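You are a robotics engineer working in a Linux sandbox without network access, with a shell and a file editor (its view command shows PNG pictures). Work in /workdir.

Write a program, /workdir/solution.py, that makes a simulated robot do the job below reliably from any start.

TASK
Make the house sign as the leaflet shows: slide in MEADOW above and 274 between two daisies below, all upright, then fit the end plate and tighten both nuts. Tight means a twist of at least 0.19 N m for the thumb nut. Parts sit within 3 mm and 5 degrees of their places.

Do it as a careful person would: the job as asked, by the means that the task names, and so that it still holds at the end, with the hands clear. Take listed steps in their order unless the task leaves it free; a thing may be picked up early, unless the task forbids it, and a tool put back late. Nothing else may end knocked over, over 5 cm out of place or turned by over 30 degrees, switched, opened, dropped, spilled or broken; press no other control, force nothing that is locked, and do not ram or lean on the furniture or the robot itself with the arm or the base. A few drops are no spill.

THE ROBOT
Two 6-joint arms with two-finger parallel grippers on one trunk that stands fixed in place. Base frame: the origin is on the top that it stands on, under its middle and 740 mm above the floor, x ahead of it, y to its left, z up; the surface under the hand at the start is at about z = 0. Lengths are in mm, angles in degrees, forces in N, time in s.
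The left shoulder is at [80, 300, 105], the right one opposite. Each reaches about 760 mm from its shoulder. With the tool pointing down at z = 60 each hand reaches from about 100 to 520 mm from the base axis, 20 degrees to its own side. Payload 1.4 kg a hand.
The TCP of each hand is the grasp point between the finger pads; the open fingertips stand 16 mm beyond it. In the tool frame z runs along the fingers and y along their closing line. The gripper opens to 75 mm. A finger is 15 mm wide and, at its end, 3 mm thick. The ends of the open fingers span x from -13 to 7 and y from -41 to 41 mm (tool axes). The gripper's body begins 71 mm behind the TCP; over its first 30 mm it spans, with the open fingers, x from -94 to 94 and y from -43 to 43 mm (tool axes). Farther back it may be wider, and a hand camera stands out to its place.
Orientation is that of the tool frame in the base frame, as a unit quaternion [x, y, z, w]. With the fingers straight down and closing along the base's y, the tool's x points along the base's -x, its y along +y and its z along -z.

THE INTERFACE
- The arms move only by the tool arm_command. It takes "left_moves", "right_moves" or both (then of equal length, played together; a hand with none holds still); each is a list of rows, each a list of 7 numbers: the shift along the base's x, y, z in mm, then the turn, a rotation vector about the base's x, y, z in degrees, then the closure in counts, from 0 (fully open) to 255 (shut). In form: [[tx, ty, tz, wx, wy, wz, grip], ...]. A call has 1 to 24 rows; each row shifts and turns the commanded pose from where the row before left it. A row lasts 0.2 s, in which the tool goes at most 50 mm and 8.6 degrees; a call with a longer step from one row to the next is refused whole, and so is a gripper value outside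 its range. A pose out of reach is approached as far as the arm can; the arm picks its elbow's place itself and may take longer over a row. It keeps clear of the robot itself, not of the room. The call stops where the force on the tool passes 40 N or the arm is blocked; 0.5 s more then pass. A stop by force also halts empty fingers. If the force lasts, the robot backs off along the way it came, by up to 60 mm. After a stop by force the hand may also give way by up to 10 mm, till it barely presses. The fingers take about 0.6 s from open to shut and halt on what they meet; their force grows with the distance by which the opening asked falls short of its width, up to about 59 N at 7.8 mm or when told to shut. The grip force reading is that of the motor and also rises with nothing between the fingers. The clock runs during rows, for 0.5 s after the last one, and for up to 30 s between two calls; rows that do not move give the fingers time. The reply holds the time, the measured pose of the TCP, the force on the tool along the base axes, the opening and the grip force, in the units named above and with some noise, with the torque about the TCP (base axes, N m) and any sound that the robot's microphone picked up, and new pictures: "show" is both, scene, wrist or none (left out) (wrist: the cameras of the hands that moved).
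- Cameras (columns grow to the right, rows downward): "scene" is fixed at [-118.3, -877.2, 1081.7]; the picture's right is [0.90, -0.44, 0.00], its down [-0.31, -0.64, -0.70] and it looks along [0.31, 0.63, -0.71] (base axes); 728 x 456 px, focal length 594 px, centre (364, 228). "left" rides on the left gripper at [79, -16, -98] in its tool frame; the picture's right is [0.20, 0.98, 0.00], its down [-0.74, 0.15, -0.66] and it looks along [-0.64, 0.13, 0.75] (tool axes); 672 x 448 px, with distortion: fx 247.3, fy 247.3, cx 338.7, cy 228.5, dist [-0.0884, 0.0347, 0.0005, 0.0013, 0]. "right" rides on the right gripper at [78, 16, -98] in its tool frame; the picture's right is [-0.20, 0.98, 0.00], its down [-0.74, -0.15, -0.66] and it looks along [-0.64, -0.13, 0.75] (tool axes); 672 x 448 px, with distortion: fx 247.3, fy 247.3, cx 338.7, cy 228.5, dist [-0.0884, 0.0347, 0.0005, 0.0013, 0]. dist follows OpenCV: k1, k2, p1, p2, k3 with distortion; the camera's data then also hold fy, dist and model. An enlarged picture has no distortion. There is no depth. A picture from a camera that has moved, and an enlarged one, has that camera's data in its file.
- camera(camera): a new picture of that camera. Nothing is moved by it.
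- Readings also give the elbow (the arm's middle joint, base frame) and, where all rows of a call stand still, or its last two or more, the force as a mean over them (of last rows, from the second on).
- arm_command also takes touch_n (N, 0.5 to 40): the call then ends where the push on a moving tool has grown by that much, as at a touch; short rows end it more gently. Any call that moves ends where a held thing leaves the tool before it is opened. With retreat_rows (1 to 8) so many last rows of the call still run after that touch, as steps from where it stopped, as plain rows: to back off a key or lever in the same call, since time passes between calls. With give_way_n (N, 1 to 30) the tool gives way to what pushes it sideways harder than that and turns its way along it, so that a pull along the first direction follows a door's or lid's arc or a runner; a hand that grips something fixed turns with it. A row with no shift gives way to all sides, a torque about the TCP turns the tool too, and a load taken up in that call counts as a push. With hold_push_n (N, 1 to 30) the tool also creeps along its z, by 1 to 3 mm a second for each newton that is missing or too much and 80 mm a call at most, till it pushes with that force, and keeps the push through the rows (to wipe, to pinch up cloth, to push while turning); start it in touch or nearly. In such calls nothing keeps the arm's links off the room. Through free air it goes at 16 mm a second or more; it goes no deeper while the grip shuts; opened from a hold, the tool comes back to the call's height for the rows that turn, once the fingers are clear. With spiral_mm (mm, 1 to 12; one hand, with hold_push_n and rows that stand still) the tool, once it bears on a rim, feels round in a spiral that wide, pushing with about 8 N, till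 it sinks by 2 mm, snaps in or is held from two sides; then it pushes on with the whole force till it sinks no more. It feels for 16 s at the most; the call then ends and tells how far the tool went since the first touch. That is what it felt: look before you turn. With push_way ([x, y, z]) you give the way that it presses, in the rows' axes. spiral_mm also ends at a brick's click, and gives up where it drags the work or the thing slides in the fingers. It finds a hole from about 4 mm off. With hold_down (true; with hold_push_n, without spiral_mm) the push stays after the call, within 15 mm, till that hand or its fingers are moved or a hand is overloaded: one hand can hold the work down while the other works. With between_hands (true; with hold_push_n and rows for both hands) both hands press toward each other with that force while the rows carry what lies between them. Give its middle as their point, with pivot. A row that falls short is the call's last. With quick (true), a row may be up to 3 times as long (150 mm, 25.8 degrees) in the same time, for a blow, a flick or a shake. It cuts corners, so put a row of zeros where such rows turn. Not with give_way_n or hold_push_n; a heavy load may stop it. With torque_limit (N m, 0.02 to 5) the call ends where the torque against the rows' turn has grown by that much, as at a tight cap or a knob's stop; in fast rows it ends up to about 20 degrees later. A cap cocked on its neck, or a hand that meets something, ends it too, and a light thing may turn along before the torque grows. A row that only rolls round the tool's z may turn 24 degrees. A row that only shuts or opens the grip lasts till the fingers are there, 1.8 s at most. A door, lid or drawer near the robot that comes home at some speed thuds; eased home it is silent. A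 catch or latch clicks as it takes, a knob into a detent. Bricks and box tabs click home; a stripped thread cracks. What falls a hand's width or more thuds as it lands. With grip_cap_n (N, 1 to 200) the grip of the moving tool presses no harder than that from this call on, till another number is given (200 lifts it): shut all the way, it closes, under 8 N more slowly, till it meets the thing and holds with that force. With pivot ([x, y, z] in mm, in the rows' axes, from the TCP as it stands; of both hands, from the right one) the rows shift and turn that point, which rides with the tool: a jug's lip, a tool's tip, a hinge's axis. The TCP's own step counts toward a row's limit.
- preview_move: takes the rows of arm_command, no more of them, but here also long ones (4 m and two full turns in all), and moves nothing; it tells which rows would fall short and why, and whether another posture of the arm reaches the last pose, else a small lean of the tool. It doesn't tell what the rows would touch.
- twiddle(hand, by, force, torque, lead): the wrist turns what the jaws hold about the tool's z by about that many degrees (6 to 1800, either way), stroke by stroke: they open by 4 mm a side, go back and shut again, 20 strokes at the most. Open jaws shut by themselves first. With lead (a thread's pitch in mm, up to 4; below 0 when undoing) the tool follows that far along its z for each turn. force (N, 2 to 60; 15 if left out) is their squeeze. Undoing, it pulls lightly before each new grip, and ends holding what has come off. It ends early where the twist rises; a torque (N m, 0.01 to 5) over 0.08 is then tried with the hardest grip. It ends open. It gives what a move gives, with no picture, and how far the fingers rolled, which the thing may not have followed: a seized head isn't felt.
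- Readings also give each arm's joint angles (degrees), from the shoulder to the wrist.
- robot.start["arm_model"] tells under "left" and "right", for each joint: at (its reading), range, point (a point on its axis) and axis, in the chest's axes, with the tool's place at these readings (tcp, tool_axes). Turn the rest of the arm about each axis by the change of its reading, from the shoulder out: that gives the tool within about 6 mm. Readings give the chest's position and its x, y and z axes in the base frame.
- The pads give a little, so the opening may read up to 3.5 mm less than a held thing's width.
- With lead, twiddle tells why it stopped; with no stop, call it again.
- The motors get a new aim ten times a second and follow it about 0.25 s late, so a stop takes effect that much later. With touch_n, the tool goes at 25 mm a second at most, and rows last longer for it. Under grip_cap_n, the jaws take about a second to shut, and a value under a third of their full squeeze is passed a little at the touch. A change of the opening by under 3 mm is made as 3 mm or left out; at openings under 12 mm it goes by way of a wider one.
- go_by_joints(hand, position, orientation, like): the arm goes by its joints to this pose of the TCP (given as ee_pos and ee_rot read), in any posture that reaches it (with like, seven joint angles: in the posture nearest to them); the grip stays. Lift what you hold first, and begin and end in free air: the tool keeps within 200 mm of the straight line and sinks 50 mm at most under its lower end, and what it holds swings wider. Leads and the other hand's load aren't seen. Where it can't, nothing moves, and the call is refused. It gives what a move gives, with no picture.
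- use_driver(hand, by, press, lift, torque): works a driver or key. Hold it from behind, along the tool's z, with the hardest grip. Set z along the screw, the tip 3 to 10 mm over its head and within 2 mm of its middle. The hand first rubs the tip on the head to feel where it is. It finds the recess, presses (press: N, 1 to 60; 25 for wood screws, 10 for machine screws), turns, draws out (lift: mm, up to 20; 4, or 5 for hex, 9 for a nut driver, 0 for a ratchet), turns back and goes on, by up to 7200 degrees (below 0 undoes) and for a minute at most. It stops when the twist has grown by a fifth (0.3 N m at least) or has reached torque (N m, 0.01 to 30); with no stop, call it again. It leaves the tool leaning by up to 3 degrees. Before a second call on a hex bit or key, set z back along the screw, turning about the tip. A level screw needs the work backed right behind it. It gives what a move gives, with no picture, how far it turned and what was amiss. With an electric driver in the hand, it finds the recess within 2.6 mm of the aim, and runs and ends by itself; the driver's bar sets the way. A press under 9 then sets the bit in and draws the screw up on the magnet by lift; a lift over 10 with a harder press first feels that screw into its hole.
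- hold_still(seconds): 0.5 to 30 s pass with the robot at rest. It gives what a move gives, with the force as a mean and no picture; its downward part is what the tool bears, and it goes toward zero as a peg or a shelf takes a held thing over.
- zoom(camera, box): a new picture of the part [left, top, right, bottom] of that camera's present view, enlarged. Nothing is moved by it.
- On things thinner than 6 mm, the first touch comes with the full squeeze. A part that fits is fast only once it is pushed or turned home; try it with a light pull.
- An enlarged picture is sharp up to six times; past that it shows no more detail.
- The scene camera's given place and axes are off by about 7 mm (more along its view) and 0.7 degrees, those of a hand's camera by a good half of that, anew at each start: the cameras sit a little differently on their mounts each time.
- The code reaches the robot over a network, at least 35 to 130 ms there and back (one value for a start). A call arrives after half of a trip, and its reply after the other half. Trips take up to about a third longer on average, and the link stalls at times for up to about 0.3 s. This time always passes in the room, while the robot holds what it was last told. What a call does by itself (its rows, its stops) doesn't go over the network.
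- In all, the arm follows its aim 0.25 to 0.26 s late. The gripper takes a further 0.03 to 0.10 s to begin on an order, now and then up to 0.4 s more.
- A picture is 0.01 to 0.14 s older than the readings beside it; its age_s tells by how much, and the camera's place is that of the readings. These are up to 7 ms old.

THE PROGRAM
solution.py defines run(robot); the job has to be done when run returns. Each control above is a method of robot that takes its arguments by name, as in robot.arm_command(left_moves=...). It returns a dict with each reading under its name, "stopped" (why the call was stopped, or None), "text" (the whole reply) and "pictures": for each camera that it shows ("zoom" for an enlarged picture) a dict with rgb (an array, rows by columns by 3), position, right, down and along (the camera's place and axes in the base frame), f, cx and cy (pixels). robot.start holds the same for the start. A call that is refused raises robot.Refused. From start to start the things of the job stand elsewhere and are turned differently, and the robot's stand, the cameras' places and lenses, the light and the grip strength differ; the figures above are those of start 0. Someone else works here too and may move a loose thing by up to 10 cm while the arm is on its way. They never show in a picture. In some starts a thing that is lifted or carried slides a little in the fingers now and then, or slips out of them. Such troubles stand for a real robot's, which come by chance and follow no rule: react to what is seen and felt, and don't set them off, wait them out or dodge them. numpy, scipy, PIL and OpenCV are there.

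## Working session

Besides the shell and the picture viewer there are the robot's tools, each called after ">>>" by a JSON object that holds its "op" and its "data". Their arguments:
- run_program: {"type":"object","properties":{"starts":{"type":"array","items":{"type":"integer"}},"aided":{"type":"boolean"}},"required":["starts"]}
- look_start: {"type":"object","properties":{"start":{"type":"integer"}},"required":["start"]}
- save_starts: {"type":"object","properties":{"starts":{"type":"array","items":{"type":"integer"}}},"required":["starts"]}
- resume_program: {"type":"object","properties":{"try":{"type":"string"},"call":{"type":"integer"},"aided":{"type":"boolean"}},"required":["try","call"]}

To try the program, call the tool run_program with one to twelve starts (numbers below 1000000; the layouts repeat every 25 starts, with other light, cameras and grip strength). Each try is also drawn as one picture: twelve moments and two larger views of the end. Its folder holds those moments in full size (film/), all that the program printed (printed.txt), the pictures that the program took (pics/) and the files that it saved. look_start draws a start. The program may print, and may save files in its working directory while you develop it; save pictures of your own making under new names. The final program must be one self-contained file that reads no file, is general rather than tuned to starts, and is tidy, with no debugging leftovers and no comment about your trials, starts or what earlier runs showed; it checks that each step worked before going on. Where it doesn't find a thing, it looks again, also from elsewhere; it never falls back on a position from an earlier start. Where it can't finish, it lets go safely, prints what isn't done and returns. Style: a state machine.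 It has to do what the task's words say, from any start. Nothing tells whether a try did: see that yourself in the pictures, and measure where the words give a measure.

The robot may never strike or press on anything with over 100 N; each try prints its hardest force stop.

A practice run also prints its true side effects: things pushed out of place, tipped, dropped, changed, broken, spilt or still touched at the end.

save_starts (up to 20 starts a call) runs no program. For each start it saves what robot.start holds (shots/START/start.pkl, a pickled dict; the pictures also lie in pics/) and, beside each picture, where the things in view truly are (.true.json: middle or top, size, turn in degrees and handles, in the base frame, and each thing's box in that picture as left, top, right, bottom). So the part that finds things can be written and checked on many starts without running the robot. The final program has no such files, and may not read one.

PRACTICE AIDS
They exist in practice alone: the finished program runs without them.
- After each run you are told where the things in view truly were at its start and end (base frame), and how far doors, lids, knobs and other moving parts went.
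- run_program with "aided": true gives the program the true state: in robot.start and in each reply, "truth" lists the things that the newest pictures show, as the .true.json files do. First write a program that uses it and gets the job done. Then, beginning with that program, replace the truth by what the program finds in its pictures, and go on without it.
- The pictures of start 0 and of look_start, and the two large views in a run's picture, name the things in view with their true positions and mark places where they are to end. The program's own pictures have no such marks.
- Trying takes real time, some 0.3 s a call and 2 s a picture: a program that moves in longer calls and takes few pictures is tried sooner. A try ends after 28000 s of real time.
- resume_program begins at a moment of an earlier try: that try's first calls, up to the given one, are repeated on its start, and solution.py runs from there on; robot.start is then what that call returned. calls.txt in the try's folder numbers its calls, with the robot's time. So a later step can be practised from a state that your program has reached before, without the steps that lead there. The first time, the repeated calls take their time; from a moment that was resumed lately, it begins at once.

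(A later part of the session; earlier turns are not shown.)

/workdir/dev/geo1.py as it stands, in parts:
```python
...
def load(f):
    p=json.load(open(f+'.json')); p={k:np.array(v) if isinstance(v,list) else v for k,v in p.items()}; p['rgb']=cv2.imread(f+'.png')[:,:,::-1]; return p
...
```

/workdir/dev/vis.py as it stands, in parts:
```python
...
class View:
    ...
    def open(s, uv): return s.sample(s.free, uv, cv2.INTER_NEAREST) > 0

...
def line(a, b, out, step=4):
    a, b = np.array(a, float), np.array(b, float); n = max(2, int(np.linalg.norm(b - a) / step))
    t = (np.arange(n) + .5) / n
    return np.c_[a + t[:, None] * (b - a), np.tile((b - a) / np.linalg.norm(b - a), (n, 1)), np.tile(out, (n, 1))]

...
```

```bash
cd /workdir/dev; cat base.py t7.py t5.py mont.py
```

```text
import numpy as np, pickle, time, os
from scipy.spatial.transform import Rotation as Rot
np.set_printoptions(precision=2, suppress=True, linewidth=160)
def down(yaw, tilt=0):
    """tool down, yaw 0 = camera toward robot; tilt>0 leans fingers away from the camera side"""
    R0=np.array([[-1.,0,0],[0,1,0],[0,0,-1]])
    return Rot.from_euler('z',yaw,degrees=True).as_matrix()@Rot.from_euler('y',-tilt,degrees=True).as_matrix()@R0
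class Dev:
    def __init__(s,robot):
        s.r=robot; s.last=robot.start; s.log=[]
        s.cmd={h:s.pose(h) for h in ('left','right')}
        s.grip={'left':0,'right':0}
    def pose(s,h):
        return np.array(s.last[h+'_ee_pos'],float), Rot.from_quat(s.last[h+'_ee_rot']).as_matrix()
    def rows(s,h,p,R,step=40,astep=7):
        p0,R0=s.cmd[h]
        d=np.array(p,float)-p0; w=Rot.from_matrix(R@R0.T).as_rotvec(degrees=True)
        n=max(1,int(np.ceil(max(np.linalg.norm(d)/step,np.linalg.norm(w)/astep))))
        return [[*map(float,d/n),*map(float,w/n),s.grip[h]] for _ in range(n)]
    def go(s,h,p,R,step=40,astep=7,still=0,**kw):
        rows=s.rows(h,p,R,step,astep)+[[0,0,0,0,0,0,s.grip[h]]]*still
        for i in range(0,len(rows),24):
            s.last=s.r.arm_command(**{h+'_moves':rows[i:i+24]},**kw)
            if s.last['stopped']: print('STOP',s.last['stopped']); break
        s.cmd[h]=(np.array(p,float),R)
        return s.last
    def err(s,h):
        p,R=s.pose(h); pc,Rc=s.cmd[h]
        return p-pc, Rot.from_matrix(R@Rc.T).as_rotvec(degrees=True)
    def shot(s,cam,tag='',box=None):
        r=s.r.camera(camera=cam) if box is None else s.r.zoom(camera=cam,box=[int(b) for b in box])
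        pic=list(r['pictures'].values())[0]
        s.log.append(dict(tag=tag,cam=cam,pic=pic,read={k:v for k,v in s.last.items() if k not in('pictures','text')},reply={k:v for k,v in r.items() if k!='pictures'}))
        return pic
    def save(s,name='log.pkl'):
        pickle.dump(dict(start=s.r.start,log=s.log),open(name,'wb'))
import cv2
def project(pic,P):
    P=np.atleast_2d(np.array(P,float))-pic['position']
    c=np.stack([P@pic['right'],P@pic['down'],P@pic['along']],1)
    K=np.array([[pic['f'],0,pic['cx']],[0,pic.get('fy',pic['f']),pic['cy']],[0,0,1]])
    return cv2.projectPoints(c,np.zeros(3),np.zeros(3),K,np.array(pic.get('dist',[0]*5),float))[0][:,0]
def zoomat(d,cam,P,w,tag='',pic=None):
    pic=pic or d.shot(cam,tag)
    u,v=project(pic,P)[0]; H,W=pic['rgb'].shape[:2]; hh=w*H/W
    l=np.clip(u-w/2,0,W-w); t=np.clip(v-hh/2,0,H-hh)
    d.shot(cam,tag,[l,t,l+w,t+hh]); return pic
from kin import *
def goq(d,h,q,still=0,speed=1.0,**kw):
    k=Kin(d.r.start,h); T0=pose(d.cmd[h][1],d.cmd[h][0]); q0=k.ik(T0)
    n=1
    while True:
        Ts=[k.fk(q0+(q-q0)*i/n) for i in range(n+1)]
        rows=[[*map(float,b[:3,3]-a[:3,3]),*map(float,Rot.from_matrix(b[:3,:3]@a[:3,:3].T).as_rotvec(degrees=True)),d.grip[h]] for a,b in zip(Ts,Ts[1:])]
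        if max(max(np.linalg.norm(r[:3])/48,np.linalg.norm(r[3:6])/8.4) for r in rows)<speed: break
        n+=1
    rows+=[[0,0,0,0,0,0,d.grip[h]]]*still
    for i in range(0,len(rows),24):
        d.last=d.r.arm_command(**{h+'_moves':rows[i:i+24]},**kw)
        if d.last['stopped']: print('STOP',d.last['stopped']); break
    if 'short' in d.last['text']: print(d.last['text'])
    d.cmd[h]=(Ts[-1][:3,3],Ts[-1][:3,:3])
    return q0
import sys; sys.path.insert(0,'dev')
from base import *; from vis import *
Rm=Rot.from_euler('ZYX',[78.3,0,-41.03],degrees=True).as_matrix(); M0=pose(Rm,(78.7,-16.4,-97.8))
S=np.diag([1,-1,1,1.]); SC=np.diag([-1,1,1,1.])
def meanview(run,h):
    L=pickle.load(open(f'runs/{run}/log.pkl','rb'))['log']; P=[e['pic'] for e in L if e['cam']==h and isinstance(e['tag'],dict)]
    return View(dict(P[0],rgb=np.exp(np.mean([np.log(p['rgb']+12.) for p in P],0))-12))
pics=[(h,meanview(r,h)) for r in('007_start17','007_start42') for h in('left','right')]
for s in range(25):
    r=pickle.load(open(f'shots/{s}/start.pkl','rb'))
    pics+=[(h,View(r['pictures'][h])) for h in('left','right')]
# outline vertices: finger, (x, y outward, z); unknown along the picture's normal

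from scipy.optimize import least_squares
v=pics[0][1]; lum=cv2.resize(v.ch[...,0],None,fx=8,fy=8,interpolation=cv2.INTER_CUBIC)
tr={}
for sg,(u0,u1) in((-1,(200,320)),(1,(350,470))):
    sub=lum[150*8:290*8,u0*8:u1*8]; bg=np.median(sub[:80]); fg=np.percentile(sub,5); m=(sub<(bg+fg)/2).astype(np.uint8)
    c=max(cv2.findContours(m,cv2.RETR_EXTERNAL,cv2.CHAIN_APPROX_NONE)[0],key=len)[:,0]; c=(c+.5)/8-.5+[u0,150]
    top=c[c[:,1]<c[:,1].min()+.2].mean(0); tr[sg]=(c,top)
m=least_squares(lambda x:np.concatenate([v.pixels((np.array([3.6,sg*39,16])-x[:3])@turn(Z,x[3])@Rm)-tr[sg][1] for sg in tr]),[79,-16,-98,0]).x; print(m)
Rr=turn(Z,m[3])@Rm
def back(uv,x):
    K=np.array([[v.f[0],0,v.c[0]],[0,v.f[1],v.c[1]],[0,0,1]]); d=Rr@np.r_[cv2.undistortPoints(np.array([[uv]],float),K,v.k)[0,0],1]; return m[:3]+d*(x-m[0])/d[0]
V={}
for sg,(c,top) in tr.items():
    for k in 'oi':
        P=[]
        for dv in(2,8,16,26,40,60):
            row=c[np.abs(c[:,1]-top[1]-dv)<.2]; u=row[:,0].max() if (k=='o')==(sg>0) else row[:,0].min()
            x=3.6 if k=='o' else -min(4+dv*.45,dv*.8)+ (3.6 if dv<10 else 0)
            P.append(back((u,top[1]+dv),x)*[1,sg,1]-[0,37.5,0])
        V[sg,k]=np.array(P)
    V[sg,'t']=np.array([back(top+[du,.1],3.6)*[1,sg,1]-[0,37.5,0] for du in(-1,1)])
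def edges():
    E=[]
    for (sg,k),P in V.items():
        Q=P*[1,sg,1]+[0,sg*37.5,0]
        for j in range(len(P)-1):
            e=line(Q[j],Q[j+1],{'o':sg*Y,'i':-sg*Y,'t':Z}[k],step=1.2 if k!='t' else .23)
            E.append(np.c_[e,np.full(len(e),list(V).index((sg,k))),j+(np.arange(len(e))+.5)/len(e)])
    return np.vstack(E)
def fit(h,v,E):
    M=M0
    if h=='right': E=E*[1,-1,1,1,-1,1,1,-1,1,1,1]; M=S@M0@SC
    C0=inv(M); best=None
    P,uv,n=edge_geometry(v,C0,E); lum=cv2.GaussianBlur(v.ch[...,0],(0,0),1)
    sh=np.stack(np.meshgrid(np.arange(-9,9.1),np.arange(-9,9.1),np.arange(-8,9,2.)),-1).reshape(-1,3)@C0[:3,:3]
    U=v.pixels(apply(C0,E[None,::3,:3]+sh[:,None])); sc=np.clip(v.sample(lum,U+2*n[::3])-v.sample(lum,U-2*n[::3]),-.3,.5).mean(1)
    C,i=fit_edges(v,C0,[(lambda eye:E,r,dict(signed=(1,0,0))) for r in(4,3,2,2)],(10,10,10,.4,.4,.4),start=C0@pose(p=sh[sc.argmax()]))
    M=inv(C)
    return (M if h=='left' else S@M@SC),i,C
for it in range(6):
    E=edges(); R=[fit(h,v,E) for h,v in pics]; good=[r for r in R if r[1]['share']>(.5 if it<2 else .7)]
    X6=np.array([np.r_[r[0][:3,3]-M0[:3,3],Rot.from_matrix(r[0][:3,:3]@Rm.T).as_rotvec(degrees=True)] for r in good]); print(len(good),'mean',X6.mean(0),'sd',X6.std(0),'share',np.median([r[1]['share'] for r in R]))
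    allE=np.vstack([np.c_[r[1]['E'][:,9:11],r[1]['r'],r[1]['w']] for r in good])
    for a,((sg,k),P) in enumerate(V.items()):
        m=allE[(allE[:,0]==a)&(allE[:,3]>.5)&(np.abs(allE[:,2])<2.5)]
        for j in range(len(P)):
            w=np.clip(1-np.abs(m[:,1]-j),0,1); d=(w*m[:,2]).sum()/w.sum()*.5
            if k=='t': P[j,2]+=d*.6; P[j,0]+=d*.8
            else: P[j,1]+=d*(1 if k=='o' else -1)
    if it>=2:
        for (sg,k),P in V.items(): P-=X6.mean(0)[:3]*[1,sg,1]
for k,P in V.items(): print(k,np.round(P,1).tolist())
print(np.array([np.r_[r[0][:3,3]-M0[:3,3],Rot.from_matrix(r[0][:3,:3]@Rm.T).as_rotvec(degrees=True),r[1]['share']] for r in R[:4]+[R[4+34],R[4+35],R[4+26]]]))
import fm
cv2.imwrite('tmp/a.png',np.vstack([np.hstack([fm.draw(pics[j][1],R[j][2],R[j][1],3)[450:900,600:1400] for j in js]) for js in ((0,1),(10,21))]))
import sys; sys.path.insert(0,'dev')
from base import *; from vis import *
from scipy.optimize import least_squares
D=pickle.load(open('tmp/cal.pkl','rb')); st=pickle.load(open('shots/17/start.pkl','rb'))
F=pose(turn(Z,-88),(331,-8,0))
AX=[Z,Y,Y,Y,X,Z]
def torques(k,q):
    ch=k.chain(q); coms=[(1,(0,0,132),1.4),(2,(-55,0,125),1.0),(3,(0,0,50),.45),(4,(0,0,10),.4),(5,(10,0,70),.8)]
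    t=np.zeros(6)
    for j in range(6):
        a=ch[j][:3,:3]@AX[j]
        for l,c,m in coms:
            if l>=j: t[j]+=a@np.cross(apply(ch[l],c)-ch[j][:3,3],[0,0,-9.81*m])/1000
    return t
for run in ('007_start17','007_start42'):
  for h in ('left','right'):
    k=Kin(st,h); S=[d for d in D if d['run']==run and d['h']==h and d['share']>.85]
    M0=pose(Rot.from_euler('ZYX',[78.3 if h=='left' else 101.7,0,-41.03],degrees=True).as_matrix(),(78.7,-16.4 if h=='left' else 16.4,-97.8))
    Ms=[inv(pose(Rot.from_quat(d['rd'][h+'_ee_rot']).as_matrix(),d['rd'][h+'_ee_pos']))@d['read'] for d in S]
    M0[:3,3]=np.mean([m[:3,3] for m in Ms],0)
    for d in S:
        d['q']=k.ik(d['read']@inv(M0)); d['tau']=torques(k,d['q']); d['dir']=np.sign(d['tag']['q']-d['tag']['q0'])
    e=np.array([untwist(inv(d['read'])@F@inv(d['C'])) for d in S]); print(run,h,len(S),'raw mean',e.mean(0),'sd',e.std(0))
    for name,use in (('offset',(0,0,0)),('flex',(1,0,0)),('flex+play',(1,1,0)),('flex+play+scale',(1,1,1))):
        def res(x,full=False):
            r=[]
            for d in S:
                q=d['q']+x[:6]+use[0]*x[12:18]*d['tau']+use[1]*x[18:24]*d['dir']+use[2]*x[27:33]*(d['q']-[0,20,80,75,0,0])/57
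                T=k.fk(q)@M0@twist(x[6:12]); Fx=F@twist([x[24],x[25],0,0,0,x[26]])
                tip=inv(M0)@pose(p=(0,0,16))
                r.append(untwist(inv(T@tip)@Fx@inv(d['C'])@tip))
            r=np.array(r)
            return r if full else np.r_[(r/[.5,.5,.5,.15,.15,.15]).ravel(),x[:24]/np.r_[[3]*6,4,4,4,.5,.5,.5,[2]*6,[1]*6],x[24:27]/.3,x[27:]/2]
        s=least_squares(res,np.zeros(33),loss='soft_l1'); r=res(s.x,True)
        print('  ',name,'mad',1.48*np.median(np.abs(r),0))
        if use[1] and not use[2] or use[2]: print('      off',s.x[:6],'mount',s.x[6:12],'\n      flex',s.x[12:18],'play',s.x[18:24],'scale',s.x[27:])
import sys,cv2,numpy as np
out=sys.argv[1]; cols=int(sys.argv[2]); sc=float(sys.argv[3]); fs=sys.argv[4:]
ims=[]
for f in fs:
    im=cv2.imread(f); im=cv2.resize(im,None,fx=sc,fy=sc,interpolation=cv2.INTER_AREA if sc<1 else cv2.INTER_CUBIC)
    cv2.putText(im,f.split('/')[-1][:-4],(4,14),0,0.45,(0,255,255),1); ims.append(im)
H=max(i.shape[0] for i in ims);W=max(i.shape[1] for i in ims)
rows=(len(ims)+cols-1)//cols
M=np.zeros((rows*H,cols*W,3),np.uint8)
for k,i in enumerate(ims): M[k//cols*H:k//cols*H+i.shape[0],k%cols*W:k%cols*W+i.shape[1]]=i
cv2.imwrite(out,M)
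```

View /workdir/start0/pics/000_scene.png

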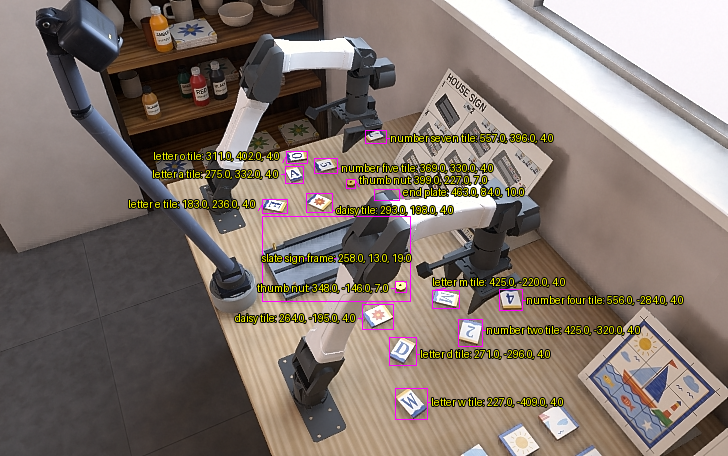

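```bash
cd /workdir; ls shots/0 shots/0/pics runs/006_start13/pics runs/005_start13/pics runs/003_start12/* | head -120; python -c "
import json
d=json.load(open('shots/0/pics/000_scene.true.json'))
print(json.dumps(d)[:5000])"
```

```text
runs/003_start12/pics:
000_left.json
000_left.png
000_right.json
000_right.png
000_scene.json
000_scene.png

runs/005_start13/pics:
000_left.json
000_left.png
000_right.json
000_right.png
000_scene.json
000_scene.png
051_left.json
051_left.png
054_left.json
054_left.png
056_left.json
056_left.png
059_left.json
059_left.png
061_left.json
061_left.png
063_left.json
063_left.png

runs/006_start13/pics:
000_left.json
000_left.png
000_right.json
000_right.png
000_scene.json
000_scene.png
004_left.json
004_left.png
005_zoom.json
005_zoom.png
006_zoom.json
006_zoom.png
008_zoom.json
008_zoom.png
009_zoom.json
009_zoom.png
012_left.json
012_left.png
013_zoom.json
013_zoom.png
014_zoom.json
014_zoom.png
017_left.json
017_left.png
018_zoom.json
018_zoom.png
019_zoom.json
019_zoom.png
020_zoom.json
020_zoom.png
022_left.json
022_left.png
023_zoom.json
023_zoom.png
027_left.json
027_left.png
028_zoom.json
028_zoom.png
030_left.json
030_left.png
031_zoom.json
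031_zoom.png
033_left.json
033_left.png
034_zoom.json
034_zoom.png
037_scene.json
037_scene.png
038_zoom.json
038_zoom.png

shots/0:
pics
start.pkl

shots/0/pics:
000_left.json
000_left.png
000_left.true.json
000_right.json
000_right.png
000_right.true.json
000_scene.json
000_scene.png
000_scene.true.json
{"time_s": 0.0, "things": [{"name": "slate sign frame", "centre": [258.0, 13.0, 19.0], "size": [320.0, 160.0, 38.0], "yaw": -180.0, "tilt": 0, "foot_top_z": [0.0, 38.0], "box": [262, 216, 410, 301]}, {"name": "letter m tile", "centre": [425.0, -220.0, 4.0], "size": [35.0, 55.0, 8.0], "yaw": -133.0, "tilt": 0, "foot_top_z": [0.0, 8.0], "box": [432, 290, 459, 308]}, {"name": "letter e tile", "centre": [183.0, 236.0, 4.0], "size": [35.0, 55.0, 8.0], "yaw": -132.0, "tilt": 0, "foot_top_z": [0.0, 8.0], "box": [262, 199, 287, 213]}, {"name": "letter a tile", "centre": [275.0, 332.0, 4.0], "size": [35.0, 55.0, 8.0], "yaw": -2.0, "tilt": 0, "foot_top_z": [0.0, 8.0], "box": [285, 166, 303, 183]}, {"name": "letter d tile", "centre": [271.0, -296.0, 4.0], "size": [35.0, 55.0, 8.0], "yaw": -57.0, "tilt": 0, "foot_top_z": [0.0, 8.0], "box": [389, 337, 416, 365]}, {"name": "letter o tile", "centre": [311.0, 402.0, 4.0], "size": [35.0, 55.0, 8.0], "yaw": -103.0, "tilt": 0, "foot_top_z": [0.0, 8.0], "box": [286, 151, 307, 163]}, {"name": "letter w tile", "centre": [227.0, -409.0, 4.0], "size": [35.0, 55.0, 8.0], "yaw": 10.0, "tilt": 0, "foot_top_z": [0.0, 8.0], "box": [395, 388, 427, 419]}, {"name": "daisy tile", "centre": [293.0, 198.0, 4.0], "size": [42.0, 55.0, 8.0], "yaw": -149.0, "tilt": 0, "foot_top_z": [0.0, 8.0], "box": [306, 193, 332, 212]}, {"name": "number two tile", "centre": [425.0, -320.0, 4.0], "size": [42.0, 55.0, 8.0], "yaw": 136.0, "tilt": 0, "foot_top_z": [0.0, 8.0],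 "box": [458, 319, 482, 346]}, {"name": "number seven tile", "centre": [557.0, 396.0, 4.0], "size": [42.0, 55.0, 8.0], "yaw": 90.0, "tilt": 0, "foot_top_z": [0.0, 8.0], "box": [365, 130, 386, 143]}, {"name": "number four tile", "centre": [556.0, -284.0, 4.0], "size": [42.0, 55.0, 8.0], "yaw": 155.0, "tilt": 0, "foot_top_z": [0.0, 8.0], "box": [499, 289, 522, 310]}, {"name": "daisy tile", "centre": [264.0, -195.0, 4.0], "size": [42.0, 55.0, 8.0], "yaw": -87.0, "tilt": 0, "foot_top_z": [0.0, 8.0], "box": [362, 304, 393, 329]}, {"name": "end plate", "centre": [463.0, 84.0, 10.0], "size": [50.0, 156.0, 20.0], "yaw": 1.0, "tilt": 0, "foot_top_z": [0.0, 20.0], "box": [374, 189, 399, 200]}, {"name": "thumb nut", "centre": [399.0, 227.0, 7.0], "size": [25.0, 25.0, 13.0], "yaw": 91.0, "tilt": 0, "foot_top_z": [0.0, 13.0], "box": [346, 179, 355, 188]}, {"name": "thumb nut", "centre": [348.0, -146.0, 7.0], "size": [25.0, 25.0, 13.0], "yaw": -90.0, "tilt": 0, "foot_top_z": [0.0, 13.0], "box": [395, 281, 406, 292]}, {"name": "number five tile", "centre": [369.0, 330.0, 4.0], "size": [42.0, 55.0, 8.0], "yaw": -94.0, "tilt": 0, "foot_top_z": [0.0, 8.0], "box": [314, 158, 337, 173]}]}
```

```bash
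cd /workdir; python dev/mont.py tmp/a.png 3 0.8 runs/006_start13/pics/{004_left,005_zoom,006_zoom,008_zoom,013_zoom,014_zoom,018_zoom,019_zoom,020_zoom}.png
cat > dev/lay.py <<'E'
import json,glob,numpy as np,cv2
def truth(s):
    seen={}
    for f in glob.glob(f'/workdir/shots/{s}/pics/*.true.json'):
        for t in json.load(open(f))['things']: seen[(t['name'],tuple(t['centre']))]=t
    return list(seen.values())
if __name__=='__main__':
    ims=[]
    for s in range(25):
        im=np.full((300,400,3),255,np.uint8); px=lambda x,y:(int(200-y/4),int(260-x/4))
        for y in(300,-300): cv2.circle(im,px(60,y),12,(0,0,0),1); cv2.circle(im,px(60,y),117,(200,200,200),1)
        cv2.circle(im,px(0,0),10,(0,0,0),-1)
        T=truth(s)
        for t in T:
            c=t['centre'];a=np.radians(t['yaw']);w,h=t['size'][:2];R=np.array([[np.cos(a),-np.sin(a)],[np.sin(a),np.cos(a)]])
            P=np.array([px(*(c[:2]+R@[i*w/2,j*h/2])) for i,j in((1,1),(1,-1),(-1,-1),(-1,1))],np.int32)
            n=t['name'];col=(0,0,255) if 'nut' in n else (0,150,0) if 'plate' in n else (90,90,90) if 'frame' in n else (255,0,0)
            cv2.polylines(im,[P],True,col,1)
            if 'frame' in n: cv2.circle(im,px(*(c[:2]+R@[131,0])),4,(0,0,255),-1)
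            if 'tile' in n: cv2.line(im,tuple(P[0]),tuple(P[3]),(0,200,255),2)
        cv2.putText(im,f'{s} ({len(T)})',(5,15),0,.5,(0,0,0)); cv2.rectangle(im,(0,0),(399,299),(0,0,0)); ims.append(im)
    cv2.imwrite('tmp/b.png',np.vstack([np.hstack(ims[i:i+5]) for i in range(0,25,5)]))
E
python dev/lay.py
```

```text
(no output)
```

View /workdir/tmp/a.png

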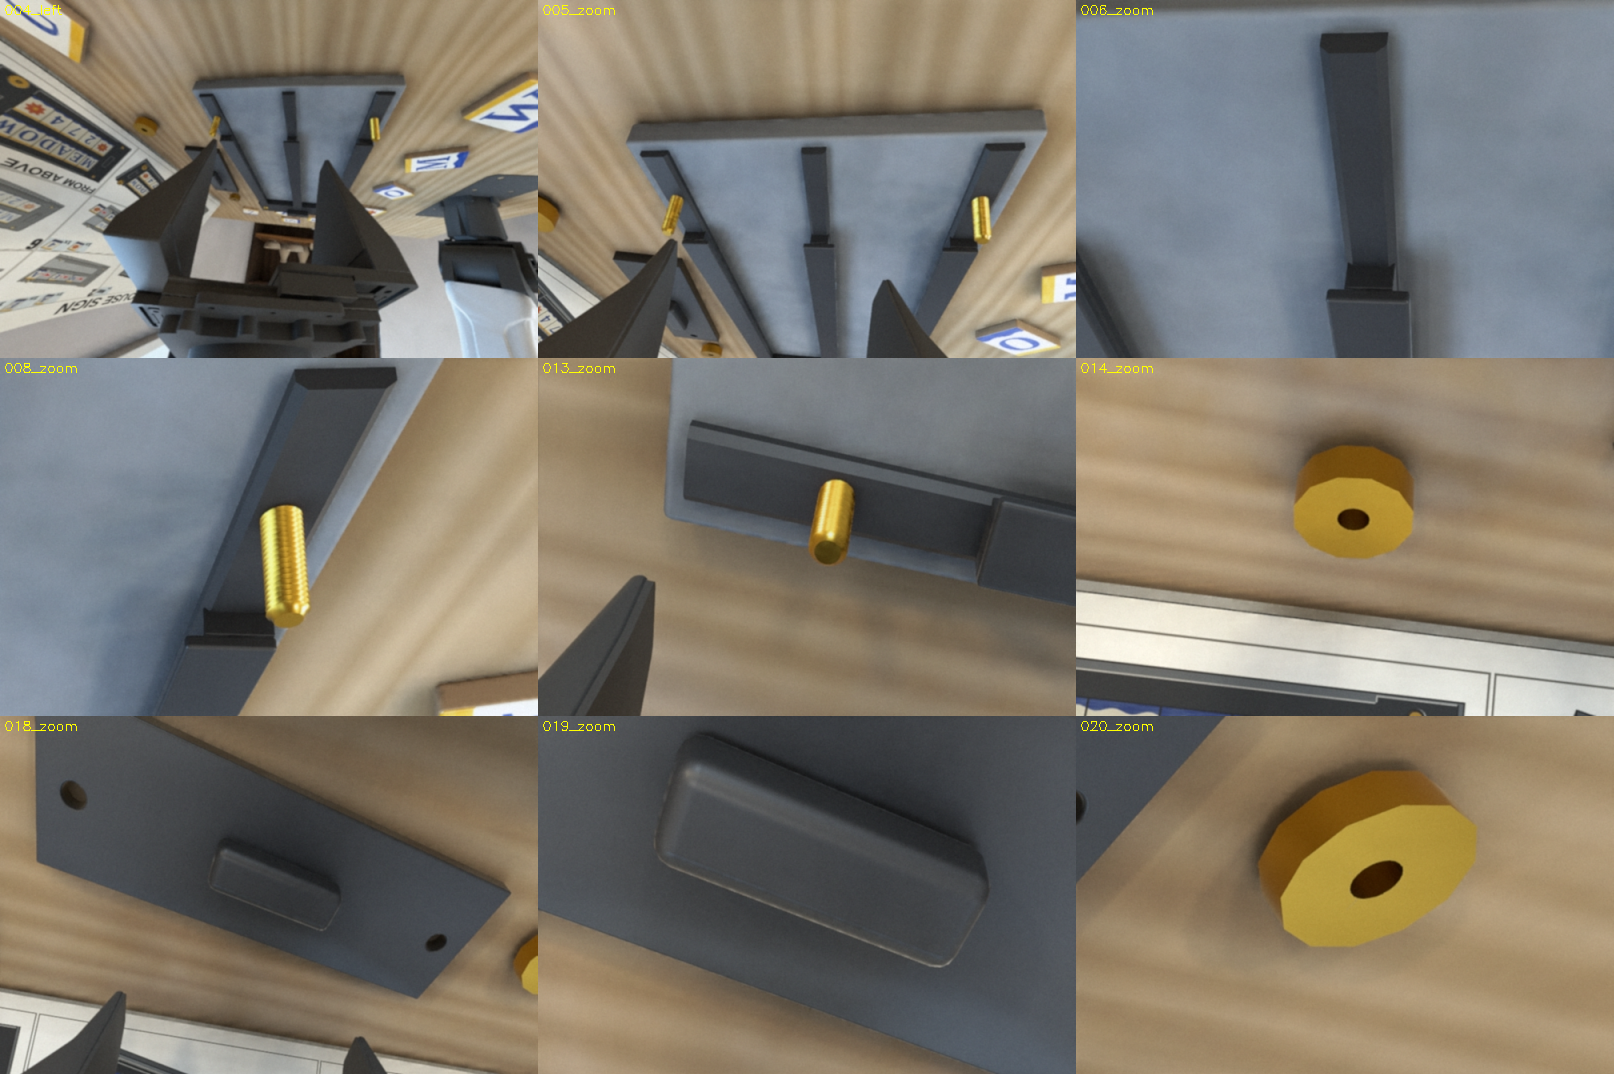

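View /workdir/tmp/b.png

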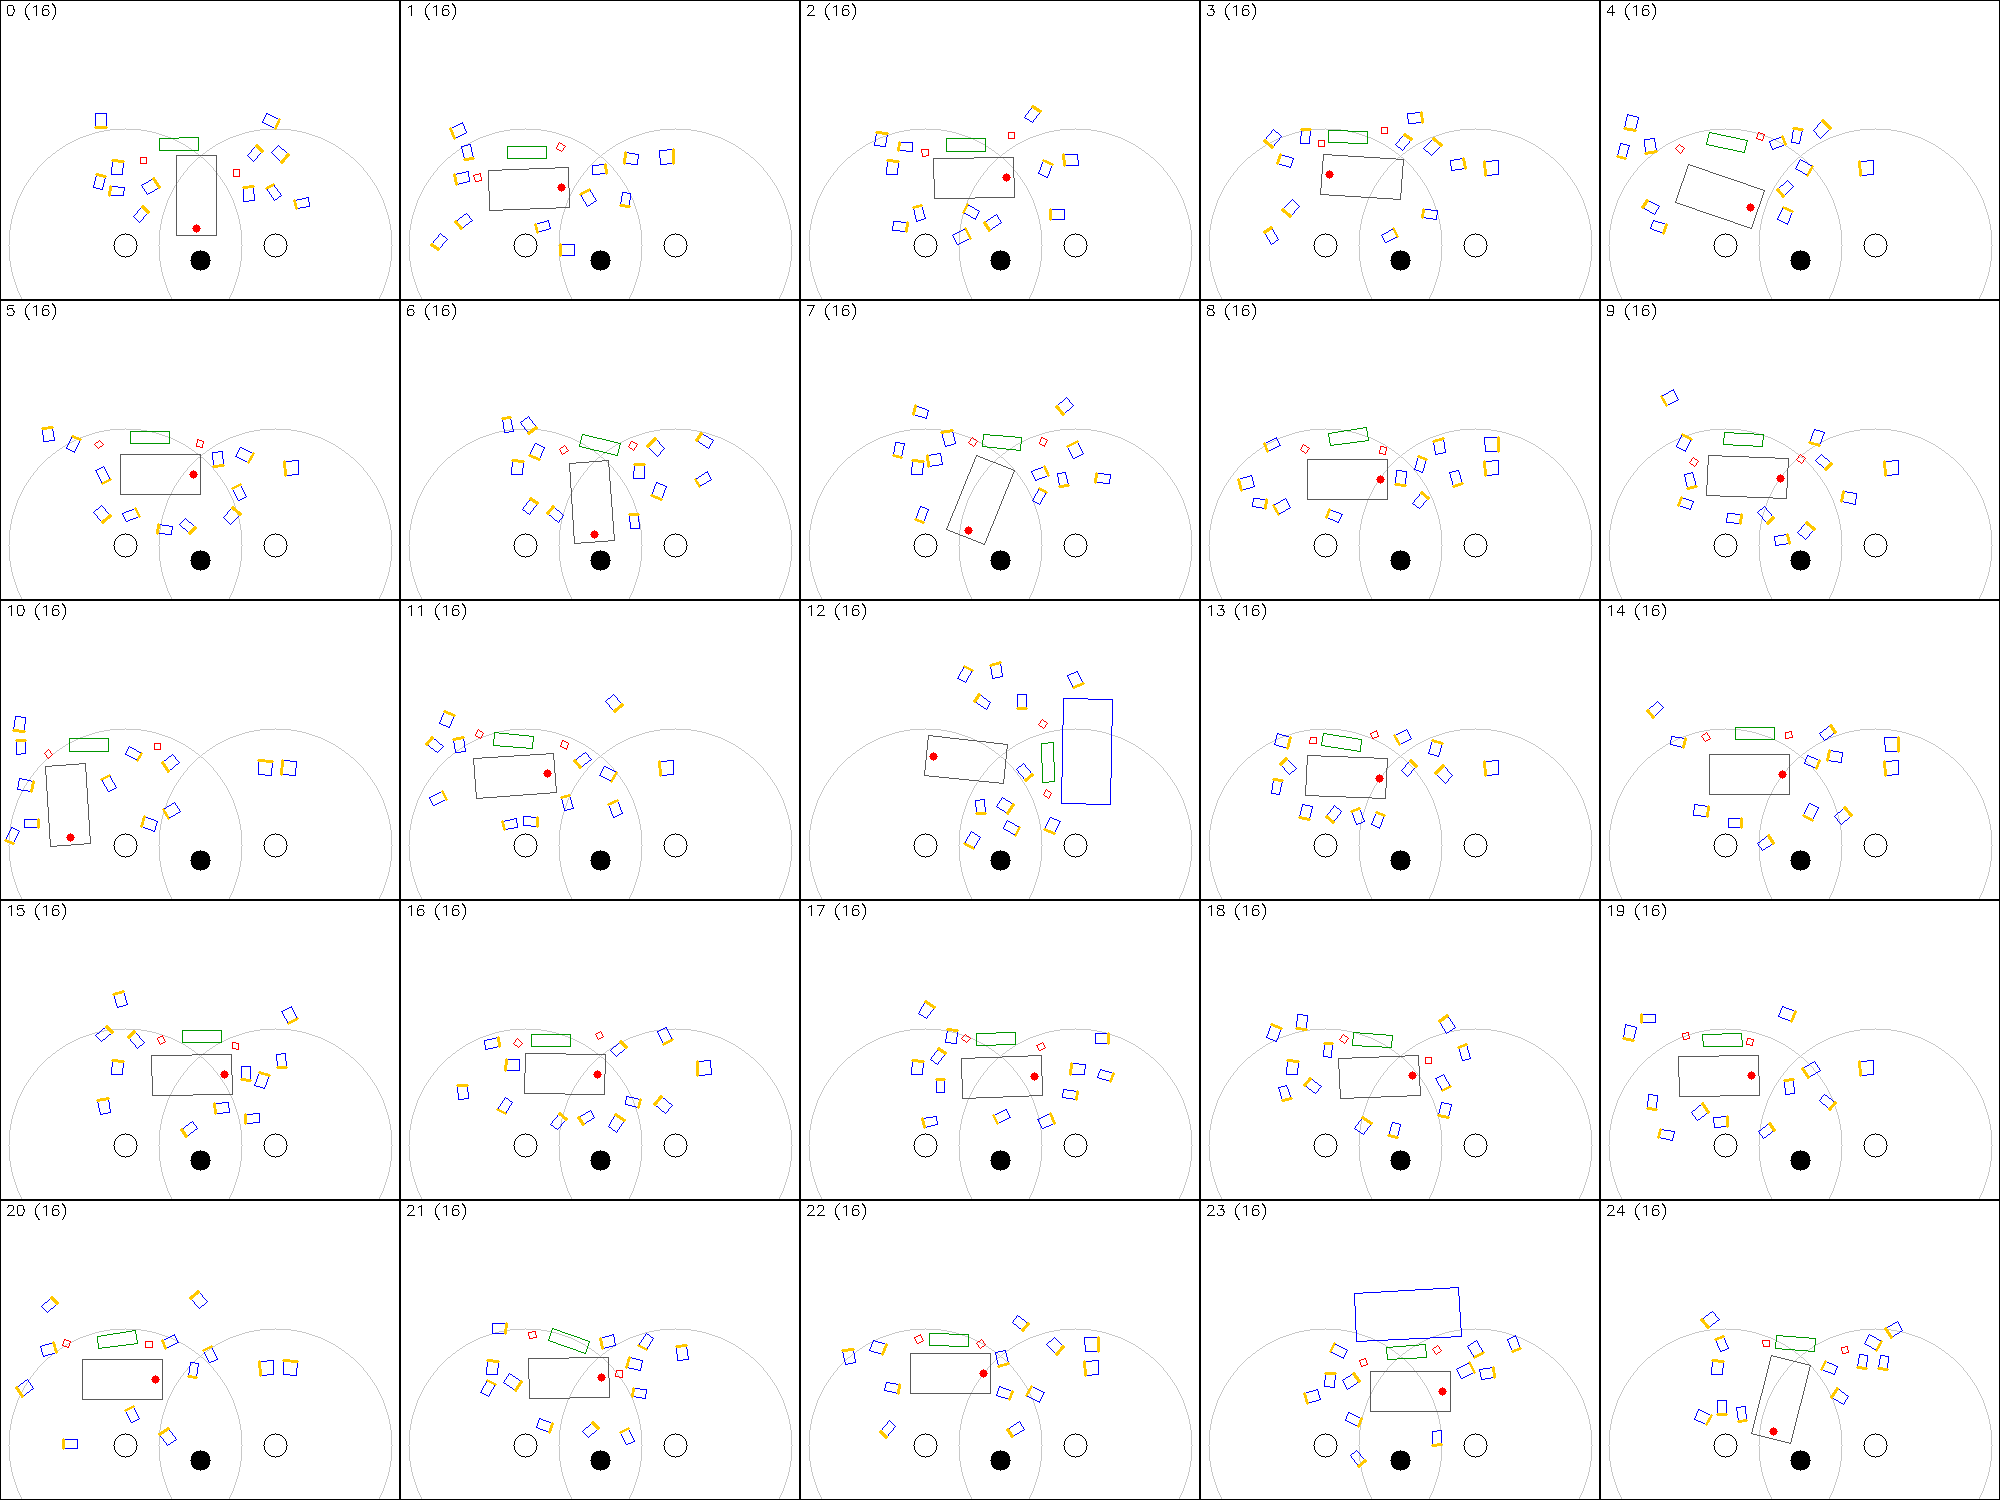

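```bash
cd /workdir; python dev/t5.py; python - <<'E'
import pickle,numpy as np,sys
sys.path.insert(0,'dev')
from lay import truth
np.set_printoptions(precision=1,suppress=True,linewidth=170)
for s in range(25):
    r=pickle.load(open(f'shots/{s}/start.pkl','rb')); m=r['arm_model']
    if s==0: print(m['left']); print([k for k in r])
    T=[t for t in truth(s) if 'picture' not in t['name'] and 'frame' not in t['name'] and 'five' not in t['name'] and t['size'][0]<54]
    d=sorted(min(np.hypot(t['centre'][0]-60,t['centre'][1]-y) for y in(300,-300)) for t in T)
    print(s,np.array(m['left']['point'][0]),np.array(m['right']['point'][0]),r['chest position'],len(T),np.array(d[:2]),np.array(d[-4:]), r['pictures']['scene']['position'])
E
```

```text
007_start17 left 25 raw mean [ 1.47 -0.1  -2.52  2.21  0.62 -0.37] sd [5.01 5.44 5.27 1.12 2.09 1.81]
   offset mad [0.77 1.1  0.69 0.31 0.25 0.2 ]
   flex mad [0.76 0.86 0.71 0.32 0.24 0.21]
   flex+play mad [0.79 0.77 0.72 0.28 0.19 0.1 ]
      off [ 1.31  1.4  -0.85  2.32 -0.5  -1.33] mount [-3.8   3.44 -2.14 -0.44  0.15  0.22] 
      flex [ 0.   -0.04  0.22  0.48  0.07  0.22] play [-0.14 -0.03 -0.03  0.04 -0.07 -0.03] scale [0. 0. 0. 0. 0. 0.]
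   flex+play+scale mad [0.78 0.92 0.55 0.31 0.22 0.09]
      off [ 1.06  0.97 -0.85  2.03 -0.45 -1.42] mount [-3.83  4.13 -3.03 -0.42  0.21  0.28] 
      flex [ 0.    0.03  0.22  1.42  0.53 -0.2 ] play [-0.13 -0.02 -0.01 -0.03 -0.08 -0.02] scale [-0.33 -0.37  0.3   1.86  0.43 -0.  ]
007_start17 right 37 raw mean [-1.51 -2.13 -1.28  1.36 -0.65  0.49] sd [2.32 2.3  2.9  1.21 1.24 1.03]
   offset mad [1.28 1.15 1.   0.23 0.22 0.25]
   flex mad [0.86 0.88 1.07 0.25 0.23 0.24]
   flex+play mad [0.47 0.88 1.15 0.26 0.19 0.17]
      off [0.14 0.01 5.39 0.08 1.66 0.95] mount [-2.93  1.81 -3.36 -0.14  0.2   0.37] 
      flex [-0.    0.02 -0.72  1.19  0.03  0.7 ] play [-0.14 -0.03 -0.04 -0.01 -0.04  0.  ] scale [0. 0. 0. 0. 0. 0.]
   flex+play+scale mad [0.52 0.76 0.86 0.2  0.17 0.13]
      off [ 0.32  3.14  2.37 -0.31  1.62  0.98] mount [-3.06  2.66 -4.76 -0.01  0.14  0.3 ] 
      flex [ 0.   -0.33 -0.15  1.57  2.64 -0.54] play [-0.12 -0.02 -0.03 -0.04 -0.04  0.  ] scale [-0.24  2.98  0.47  2.47  1.73 -0.06]
007_start42 left 23 raw mean [-0.11  1.34 -5.11  2.02  1.87  0.29] sd [5.49 3.63 7.22 1.67 1.84 1.79]
   offset mad [1.15 1.08 1.01 0.24 0.17 0.22]
   flex mad [1.16 0.68 0.94 0.23 0.13 0.22]
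   flex+play mad [0.84 0.89 0.82 0.24 0.12 0.11]
      off [ 1.22  1.11 -1.86  2.6  -0.61 -1.63] mount [-4.13  1.2  -6.94 -0.03  0.15  0.23] 
      flex [ 0.   -0.01  0.32  1.03 -0.65  0.48] play [-0.16 -0.06  0.01  0.12 -0.13 -0.01] scale [0. 0. 0. 0. 0. 0.]
   flex+play+scale mad [0.62 0.75 0.59 0.2  0.11 0.11]
      off [ 0.84  1.23 -1.7   2.48 -0.59 -1.65] mount [-3.99  1.7  -7.83  0.01  0.16  0.24] 
      flex [-0.    0.01  0.26  1.66  0.18  0.04] play [-0.14 -0.06 -0.02  0.05 -0.13  0.04] scale [-0.47  0.16  0.53  1.61  0.47 -0.07]
007_start42 right 38 raw mean [-2.04 -1.14  2.58  1.66 -0.75 -0.1 ] sd [2.14 1.81 2.97 1.32 1.3  1.05]
   offset mad [1.45 0.85 1.57 0.18 0.32 0.22]
   flex mad [0.98 0.96 1.32 0.17 0.26 0.22]
   flex+play mad [0.65 1.   1.25 0.23 0.3  0.22]
      off [0.07 0.37 4.96 0.37 1.82 0.62] mount [-2.07  2.28  1.35  0.18 -0.02  0.1 ] 
      flex [ 0.   -0.01 -0.71  1.22  0.16  0.45] play [-0.14 -0.01 -0.04 -0.02 -0.06  0.  ] scale [0. 0. 0. 0. 0. 0.]
   flex+play+scale mad [0.61 0.79 1.01 0.23 0.24 0.17]
      off [0.21 3.59 2.39 0.04 1.79 0.67] mount [-2.13  3.06 -0.02  0.32 -0.09  0.04] 
      flex [-0.   -0.38 -0.23  1.62  2.98 -0.49] play [-0.13 -0.01 -0.03 -0.06 -0.07  0.  ] scale [-0.19  3.2   0.55  2.09  1.91 -0.04]
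{'at': [0.52, 25.29, 0.0, 77.44, 78.05, 89.69, 0.49], 'range': [[-148.0, 173.0], [-88.0, 118.0], [0.0, 0.0], [2.0, 175.0], [-88.0, 88.0], [2.0, 178.0], [-118.0, 118.0]], 'point': [[60.0, 300.0, -40.9], [80.0, 299.8, 0.0], [80.0, 299.8, 0.0], [192.8, 298.8, 238.7], [445.0, 296.5, 243.3], [483.4, 296.2, 168.7], [443.5, 296.4, 134.0]], 'axis': [[0.0, 0.0, -1.0], [0.009, 1.0, 0.0], [0.0, 0.0, 0.0], [0.009, 1.0, 0.0], [0.009, 1.0, 0.0], [0.9999, -0.009, -0.0136], [0.0137, 0.0052, 0.9999]], 'slides': [False, False, False, False, False, False, False], 'tcp': [397.7, 295.7, 3.6], 'tool_axes': [[-0.9999, 0.0004, 0.0137], [0.0004, 1.0, -0.0052], [-0.0137, -0.0052, -0.9999]]}
['stopped', 'text', 'time_s', 'left_ee_pos', 'left_ee_rot', 'left_wrist_force', 'left_moment', 'left_finger_gap', 'left_grasp_force', 'left_joint angles', 'left_elbow', 'right_ee_pos', 'right_ee_rot', 'right_wrist_force', 'right_moment', 'right_finger_gap', 'right_grasp_force', 'right_joint angles', 'right_elbow', 'chest position', 'chest axes', 'pictures', 'arm_model']
0 [ 60.  300.  -40.9] [  60.  -300.   -40.9] [-0.0, -0.0, 105.1] 14 [138.7 199.4] [373.7 457.2 496.3 506.2] [-118.3 -877.2 1081.7]
1 [ 60.  300.  -40.9] [  60.  -300.   -40.9] [-0.1, -0.1, 104.9] 14 [103.2 170.2] [416.3 424.3 436.5 529.6] [-486.5 -639.2  959.6]
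2 [ 60.  300.  -40.9] [  60.  -300.   -40.9] [-0.0, 0.2, 104.9] 14 [124.4 129.1] [433.6 457.2 505.  548. ] [ -18.9 -633.9  719.4]
3 [ 60.  300.  -40.9] [  60.  -300.   -40.9] [0.0, -0.1, 104.9] 14 [200.3 217. ] [474.5 501.3 515.7 561.8] [-188.5 -284.6  851.4]
4 [ 60.  300.  -40.9] [  60.  -300.   -40.9] [-0.0, 0.1, 105.0] 14 [267.9 276.8] [508.7 522.  554.1 615.6] [-159.6 -510.6 1227.5]
5 [ 60.  300.  -40.9] [  60.  -300.   -40.9] [0.1, -0.1, 105.0] 14 [122.4 155.8] [441.  452.1 504.  538.2] [-345.1  855.1  653.1]
6 [ 60.  300.  -40.9] [  60.  -300.   -40.9] [0.0, 0.0, 104.8] 14 [156.3 173.9] [433.9 480.2 484.9 499.4] [-477.   827.5 1495.4]
7 [ 60.  300.  -40.9] [  60.  -300.   -40.9] [0.0, 0.1, 104.9] 14 [122.6 239.6] [454.1 504.2 531.2 557.5] [-433.5 -725.4 1491.6]
8 [ 60.  300.  -40.9] [  60.  -300.   -40.9] [-0.1, -0.0, 105.1] 13 [122.7 230.9] [417.9 443.1 444.  454.9] [-348.   896.7 1046.1]
9 [ 60.  300.  -40.9] [  60.  -300.   -40.9] [0.1, -0.1, 105.1] 14 [112.3 202.4] [439.7 453.1 489.1 629.1] [-146.1  216.1 1449.9]
10 [ 60.  300.  -40.9] [  60.  -300.   -40.9] [-0.2, -0.0, 105.0] 13 [128.4 233. ] [464.2 476.3 570.9 642.2] [   1.4 1120.9  705.1]
11 [ 60.  300.  -40.9] [  60.  -300.   -40.9] [0.0, -0.1, 105.1] 14 [ 97.5 101.8] [478.9 537.4 591.6 617.3] [  34.9 -406.3  872.5]
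12 [ 60.  300.  -40.9] [  60.  -300.   -40.9] [-0.0, 0.1, 104.9] 14 [119.1 190.9] [616.9 662.  700.5 753.4] [849.5 323.9 937. ]
13 [ 60.  300.  -40.9] [  60.  -300.   -40.9] [0.0, -0.1, 105.0] 14 [129.1 152.3] [420.6 449.4 483.4 519.8] [-186.5  154.  1389.1]
14 [ 60.  300.  -40.9] [  60.  -300.   -40.9] [-0.1, 0.0, 105.0] 13 [ 95.8 162.2] [463.1 487.  508.6 610.5] [-525.  -802.7  846.7]
15 [ 60.  300.  -40.9] [  60.  -300.   -40.9] [0.1, 0.2, 105.0] 14 [139.8 174.9] [451.9 524.3 525.  582.3] [  37.7  311.  1085.6]
16 [ 60.  300.  -40.9] [  60.  -300.   -40.9] [0.1, -0.1, 105.0] 14 [163.9 165.5] [430.3 438.9 445.6 529.8] [-212.  -526.6  726.7]
17 [ 60.  300.  -40.9] [  60.  -300.   -40.9] [-0.1, -0.1, 104.9] 14 [ 95.3 149.2] [447.  456.8 509.8 539. ] [-384.8 1037.  1242.8]
18 [ 60.  300.  -40.9] [  60.  -300.   -40.9] [-0.0, 0.1, 104.9] 14 [169.5 184.4] [460.1 492.3 494.6 500.5] [-398.6 -878.5 1296.2]
19 [ 60.  300.  -40.9] [  60.  -300.   -40.9] [0.0, -0.0, 105.0] 14 [ 93.6 165.4] [461.8 578.4 588.9 591.8] [  48.5  374.  1179. ]
20 [ 60.  300.  -40.9] [  60.  -300.   -40.9] [0.1, 0.2, 104.9] 13 [124.9 175. ] [469.  489.4 635.8 651.6] [-176.1  911.1  658.9]
21 [ 60.  300.  -40.9] [  60.  -300.   -40.9] [0.1, -0.0, 104.9] 14 [111.  191.9] [441.  451.3 477.2 492.3] [-310.6 -437.5  796.6]
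22 [ 60.  300.  -40.9] [  60.  -300.   -40.9] [-0.3, 0.0, 104.9] 13 [161.2 244.3] [453.5 461.9 465.2 534.9] [ 100.8  215.6 1103.5]
23 [ 60.  300.  -40.9] [  60.  -300.   -40.9] [0.2, 0.1, 105.1] 13 [141.3 152.3] [383.  408.7 434.  461.8] [-459.9  509.6  748.4]
24 [ 60.  300.  -40.9] [  60.  -300.   -40.9] [0.3, 0.1, 104.9] 14 [140.1 142.3] [438.2 467.4 493.8 505.3] [  36.5   69.3 1132.5]
```

```bash
cd /workdir; cat solution.py; head -c 1500 runs/009_start17/printed.txt; ls runs/008_start17 runs/009_start17; python dev/mont.py tmp/a.png 4 0.62 shots/{1,3,6,9,10,12,14,20}/pics/000_scene.png shots/{1,6,12,14}/pics/000_left.png
```

```text
import sys,os
sys.path.insert(0,'/workdir/dev')
from base import *
def run(robot):
    d=Dev(robot); h='left'; k=Kin(robot.start,h); out=[]
    def rd(): p,R=d.pose(h); return k.ik(pose(R,p))
    goq(d,h,k.ik(pose(down(60),[330,100,80])))
    Z0=[0,0,0,0,0,0,0]
    for name,n,z,kw in (('1row',1,0,{}),('5row',5,0,{}),('5+4',5,4,{}),('15row',15,0,{}),('touch',3,0,dict(touch_n=10)),('1+10',1,10,{})):
        P=[];Q=[]
        for i in range(10):
            d.last=robot.arm_command(left_moves=[[0,0,20,0,0,0,0]]+[[0,0,-20/n,0,0,0,0]]*n+[Z0]*z,**kw); P.append(d.err(h)[0]); Q.append(rd())
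        print(name,'mean',np.mean(P,0),'sd',np.std(P,0),'q sd',np.std(Q,0))
    for i in range(10):
        d.last=robot.arm_command(left_moves=[Z0]); print('zero',d.err(h)[0],rd())
    for i in range(8):
        d.last=robot.arm_command(left_moves=[[0,0,-.01,0,0,0,0]]); print('tiny',d.err(h)[0],rd())
    for i in range(8):
        d.last=robot.arm_command(left_moves=[[0,0,-.3,0,0,0,0]]); print('.3',d.err(h)[0],rd())
1row mean [ 0.63 -0.4   2.45] sd [0.75 0.51 0.86] q sd [0.06 0.1  0.16 0.21 0.05 0.07]
5row mean [ 0.51 -0.41  3.18] sd [0.32 0.32 0.38] q sd [0.05 0.04 0.1  0.09 0.03 0.05]
5+4 mean [ 0.38 -0.65  2.85] sd [0.43 0.16 0.46] q sd [0.04 0.05 0.12 0.08 0.02 0.04]
15row mean [ 0.03 -0.6   5.28] sd [0.41 0.33 1.46] q sd [0.04 0.07 0.37 0.35 0.02 0.03]
touch mean [ 0.37 -0.69  6.97] sd [0.41 0.36 0.34] q sd [0.07 0.05 0.1  0.08 0.02 0.05]
1+10 mean [ 0.07 -0.3   5.93] sd [0.71 0.36 0.72] q sd [0.05 0.04 0.17 0.1  0.03 0.03]
zero [ 1.1 -0.7  7.1] [-28.9   13.94  97.57  68.1    0.24 -88.9 ]
zero [ 1.1 -0.7  7.1] [-28.93  14.03  97.45  68.23   0.18 -88.93]
zero [ 1.1 -0.7  7.1] [-28.93  14.03  97.45  68.23   0.18 -88.93]
zero [ 1.1 -0.6  7. ] [-28.92  14.02  97.48  68.2    0.18 -88.92]
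zero [ 1.  -0.6  7. ] [-28.92  14.    97.51  68.2    0.18 -88.93]
zero [ 1.  -0.6  7. ] [-28.92  14.    97.51  68.2    0.18 -88.93]
zero [ 1.  -0.6  6.9] [-28.92  14.    97.53  68.18   0.18 -88.93]
zero [ 1.  -0.6  6.9] [-28.92  14.    97.53  68.18   0.18 -88.93]
zero [ 0.9 -0.6  6.9] [-28.93  13.98  97.55  68.17   0.18 -88.93]
zero [ 0.9 -0.5  6.8] [-28.92  13.98  97.58  68.15   0.18 -88.92]
tiny [ 0.9 -0.5  6.8] [-28.92  13.98  97.58  68.15   0.18 -88.92]
tiny [ 0.9 -0.5  6.8] [-28.92  13.98  97.58  68.15   0.18 -88.92]
tiny [ 0.8 -0.5  6.7] [-28.93  13.96  97.62  68.12   0.18 -88.93]
tiny [ 0.8 -0.5  6.7] [-28.93  13.96  97.62  68.12   0.18 -88.93]
tiny [ 0.8 -0.5  6.7] [-28.93  13.96  97.62  68.12   runs/008_start17:
calls.txt
film
film.png
fr.pkl
pics
printed.txt
solution.py

runs/009_start17:
calls.txt
film
film.png
pics
printed.txt
solution.py
```

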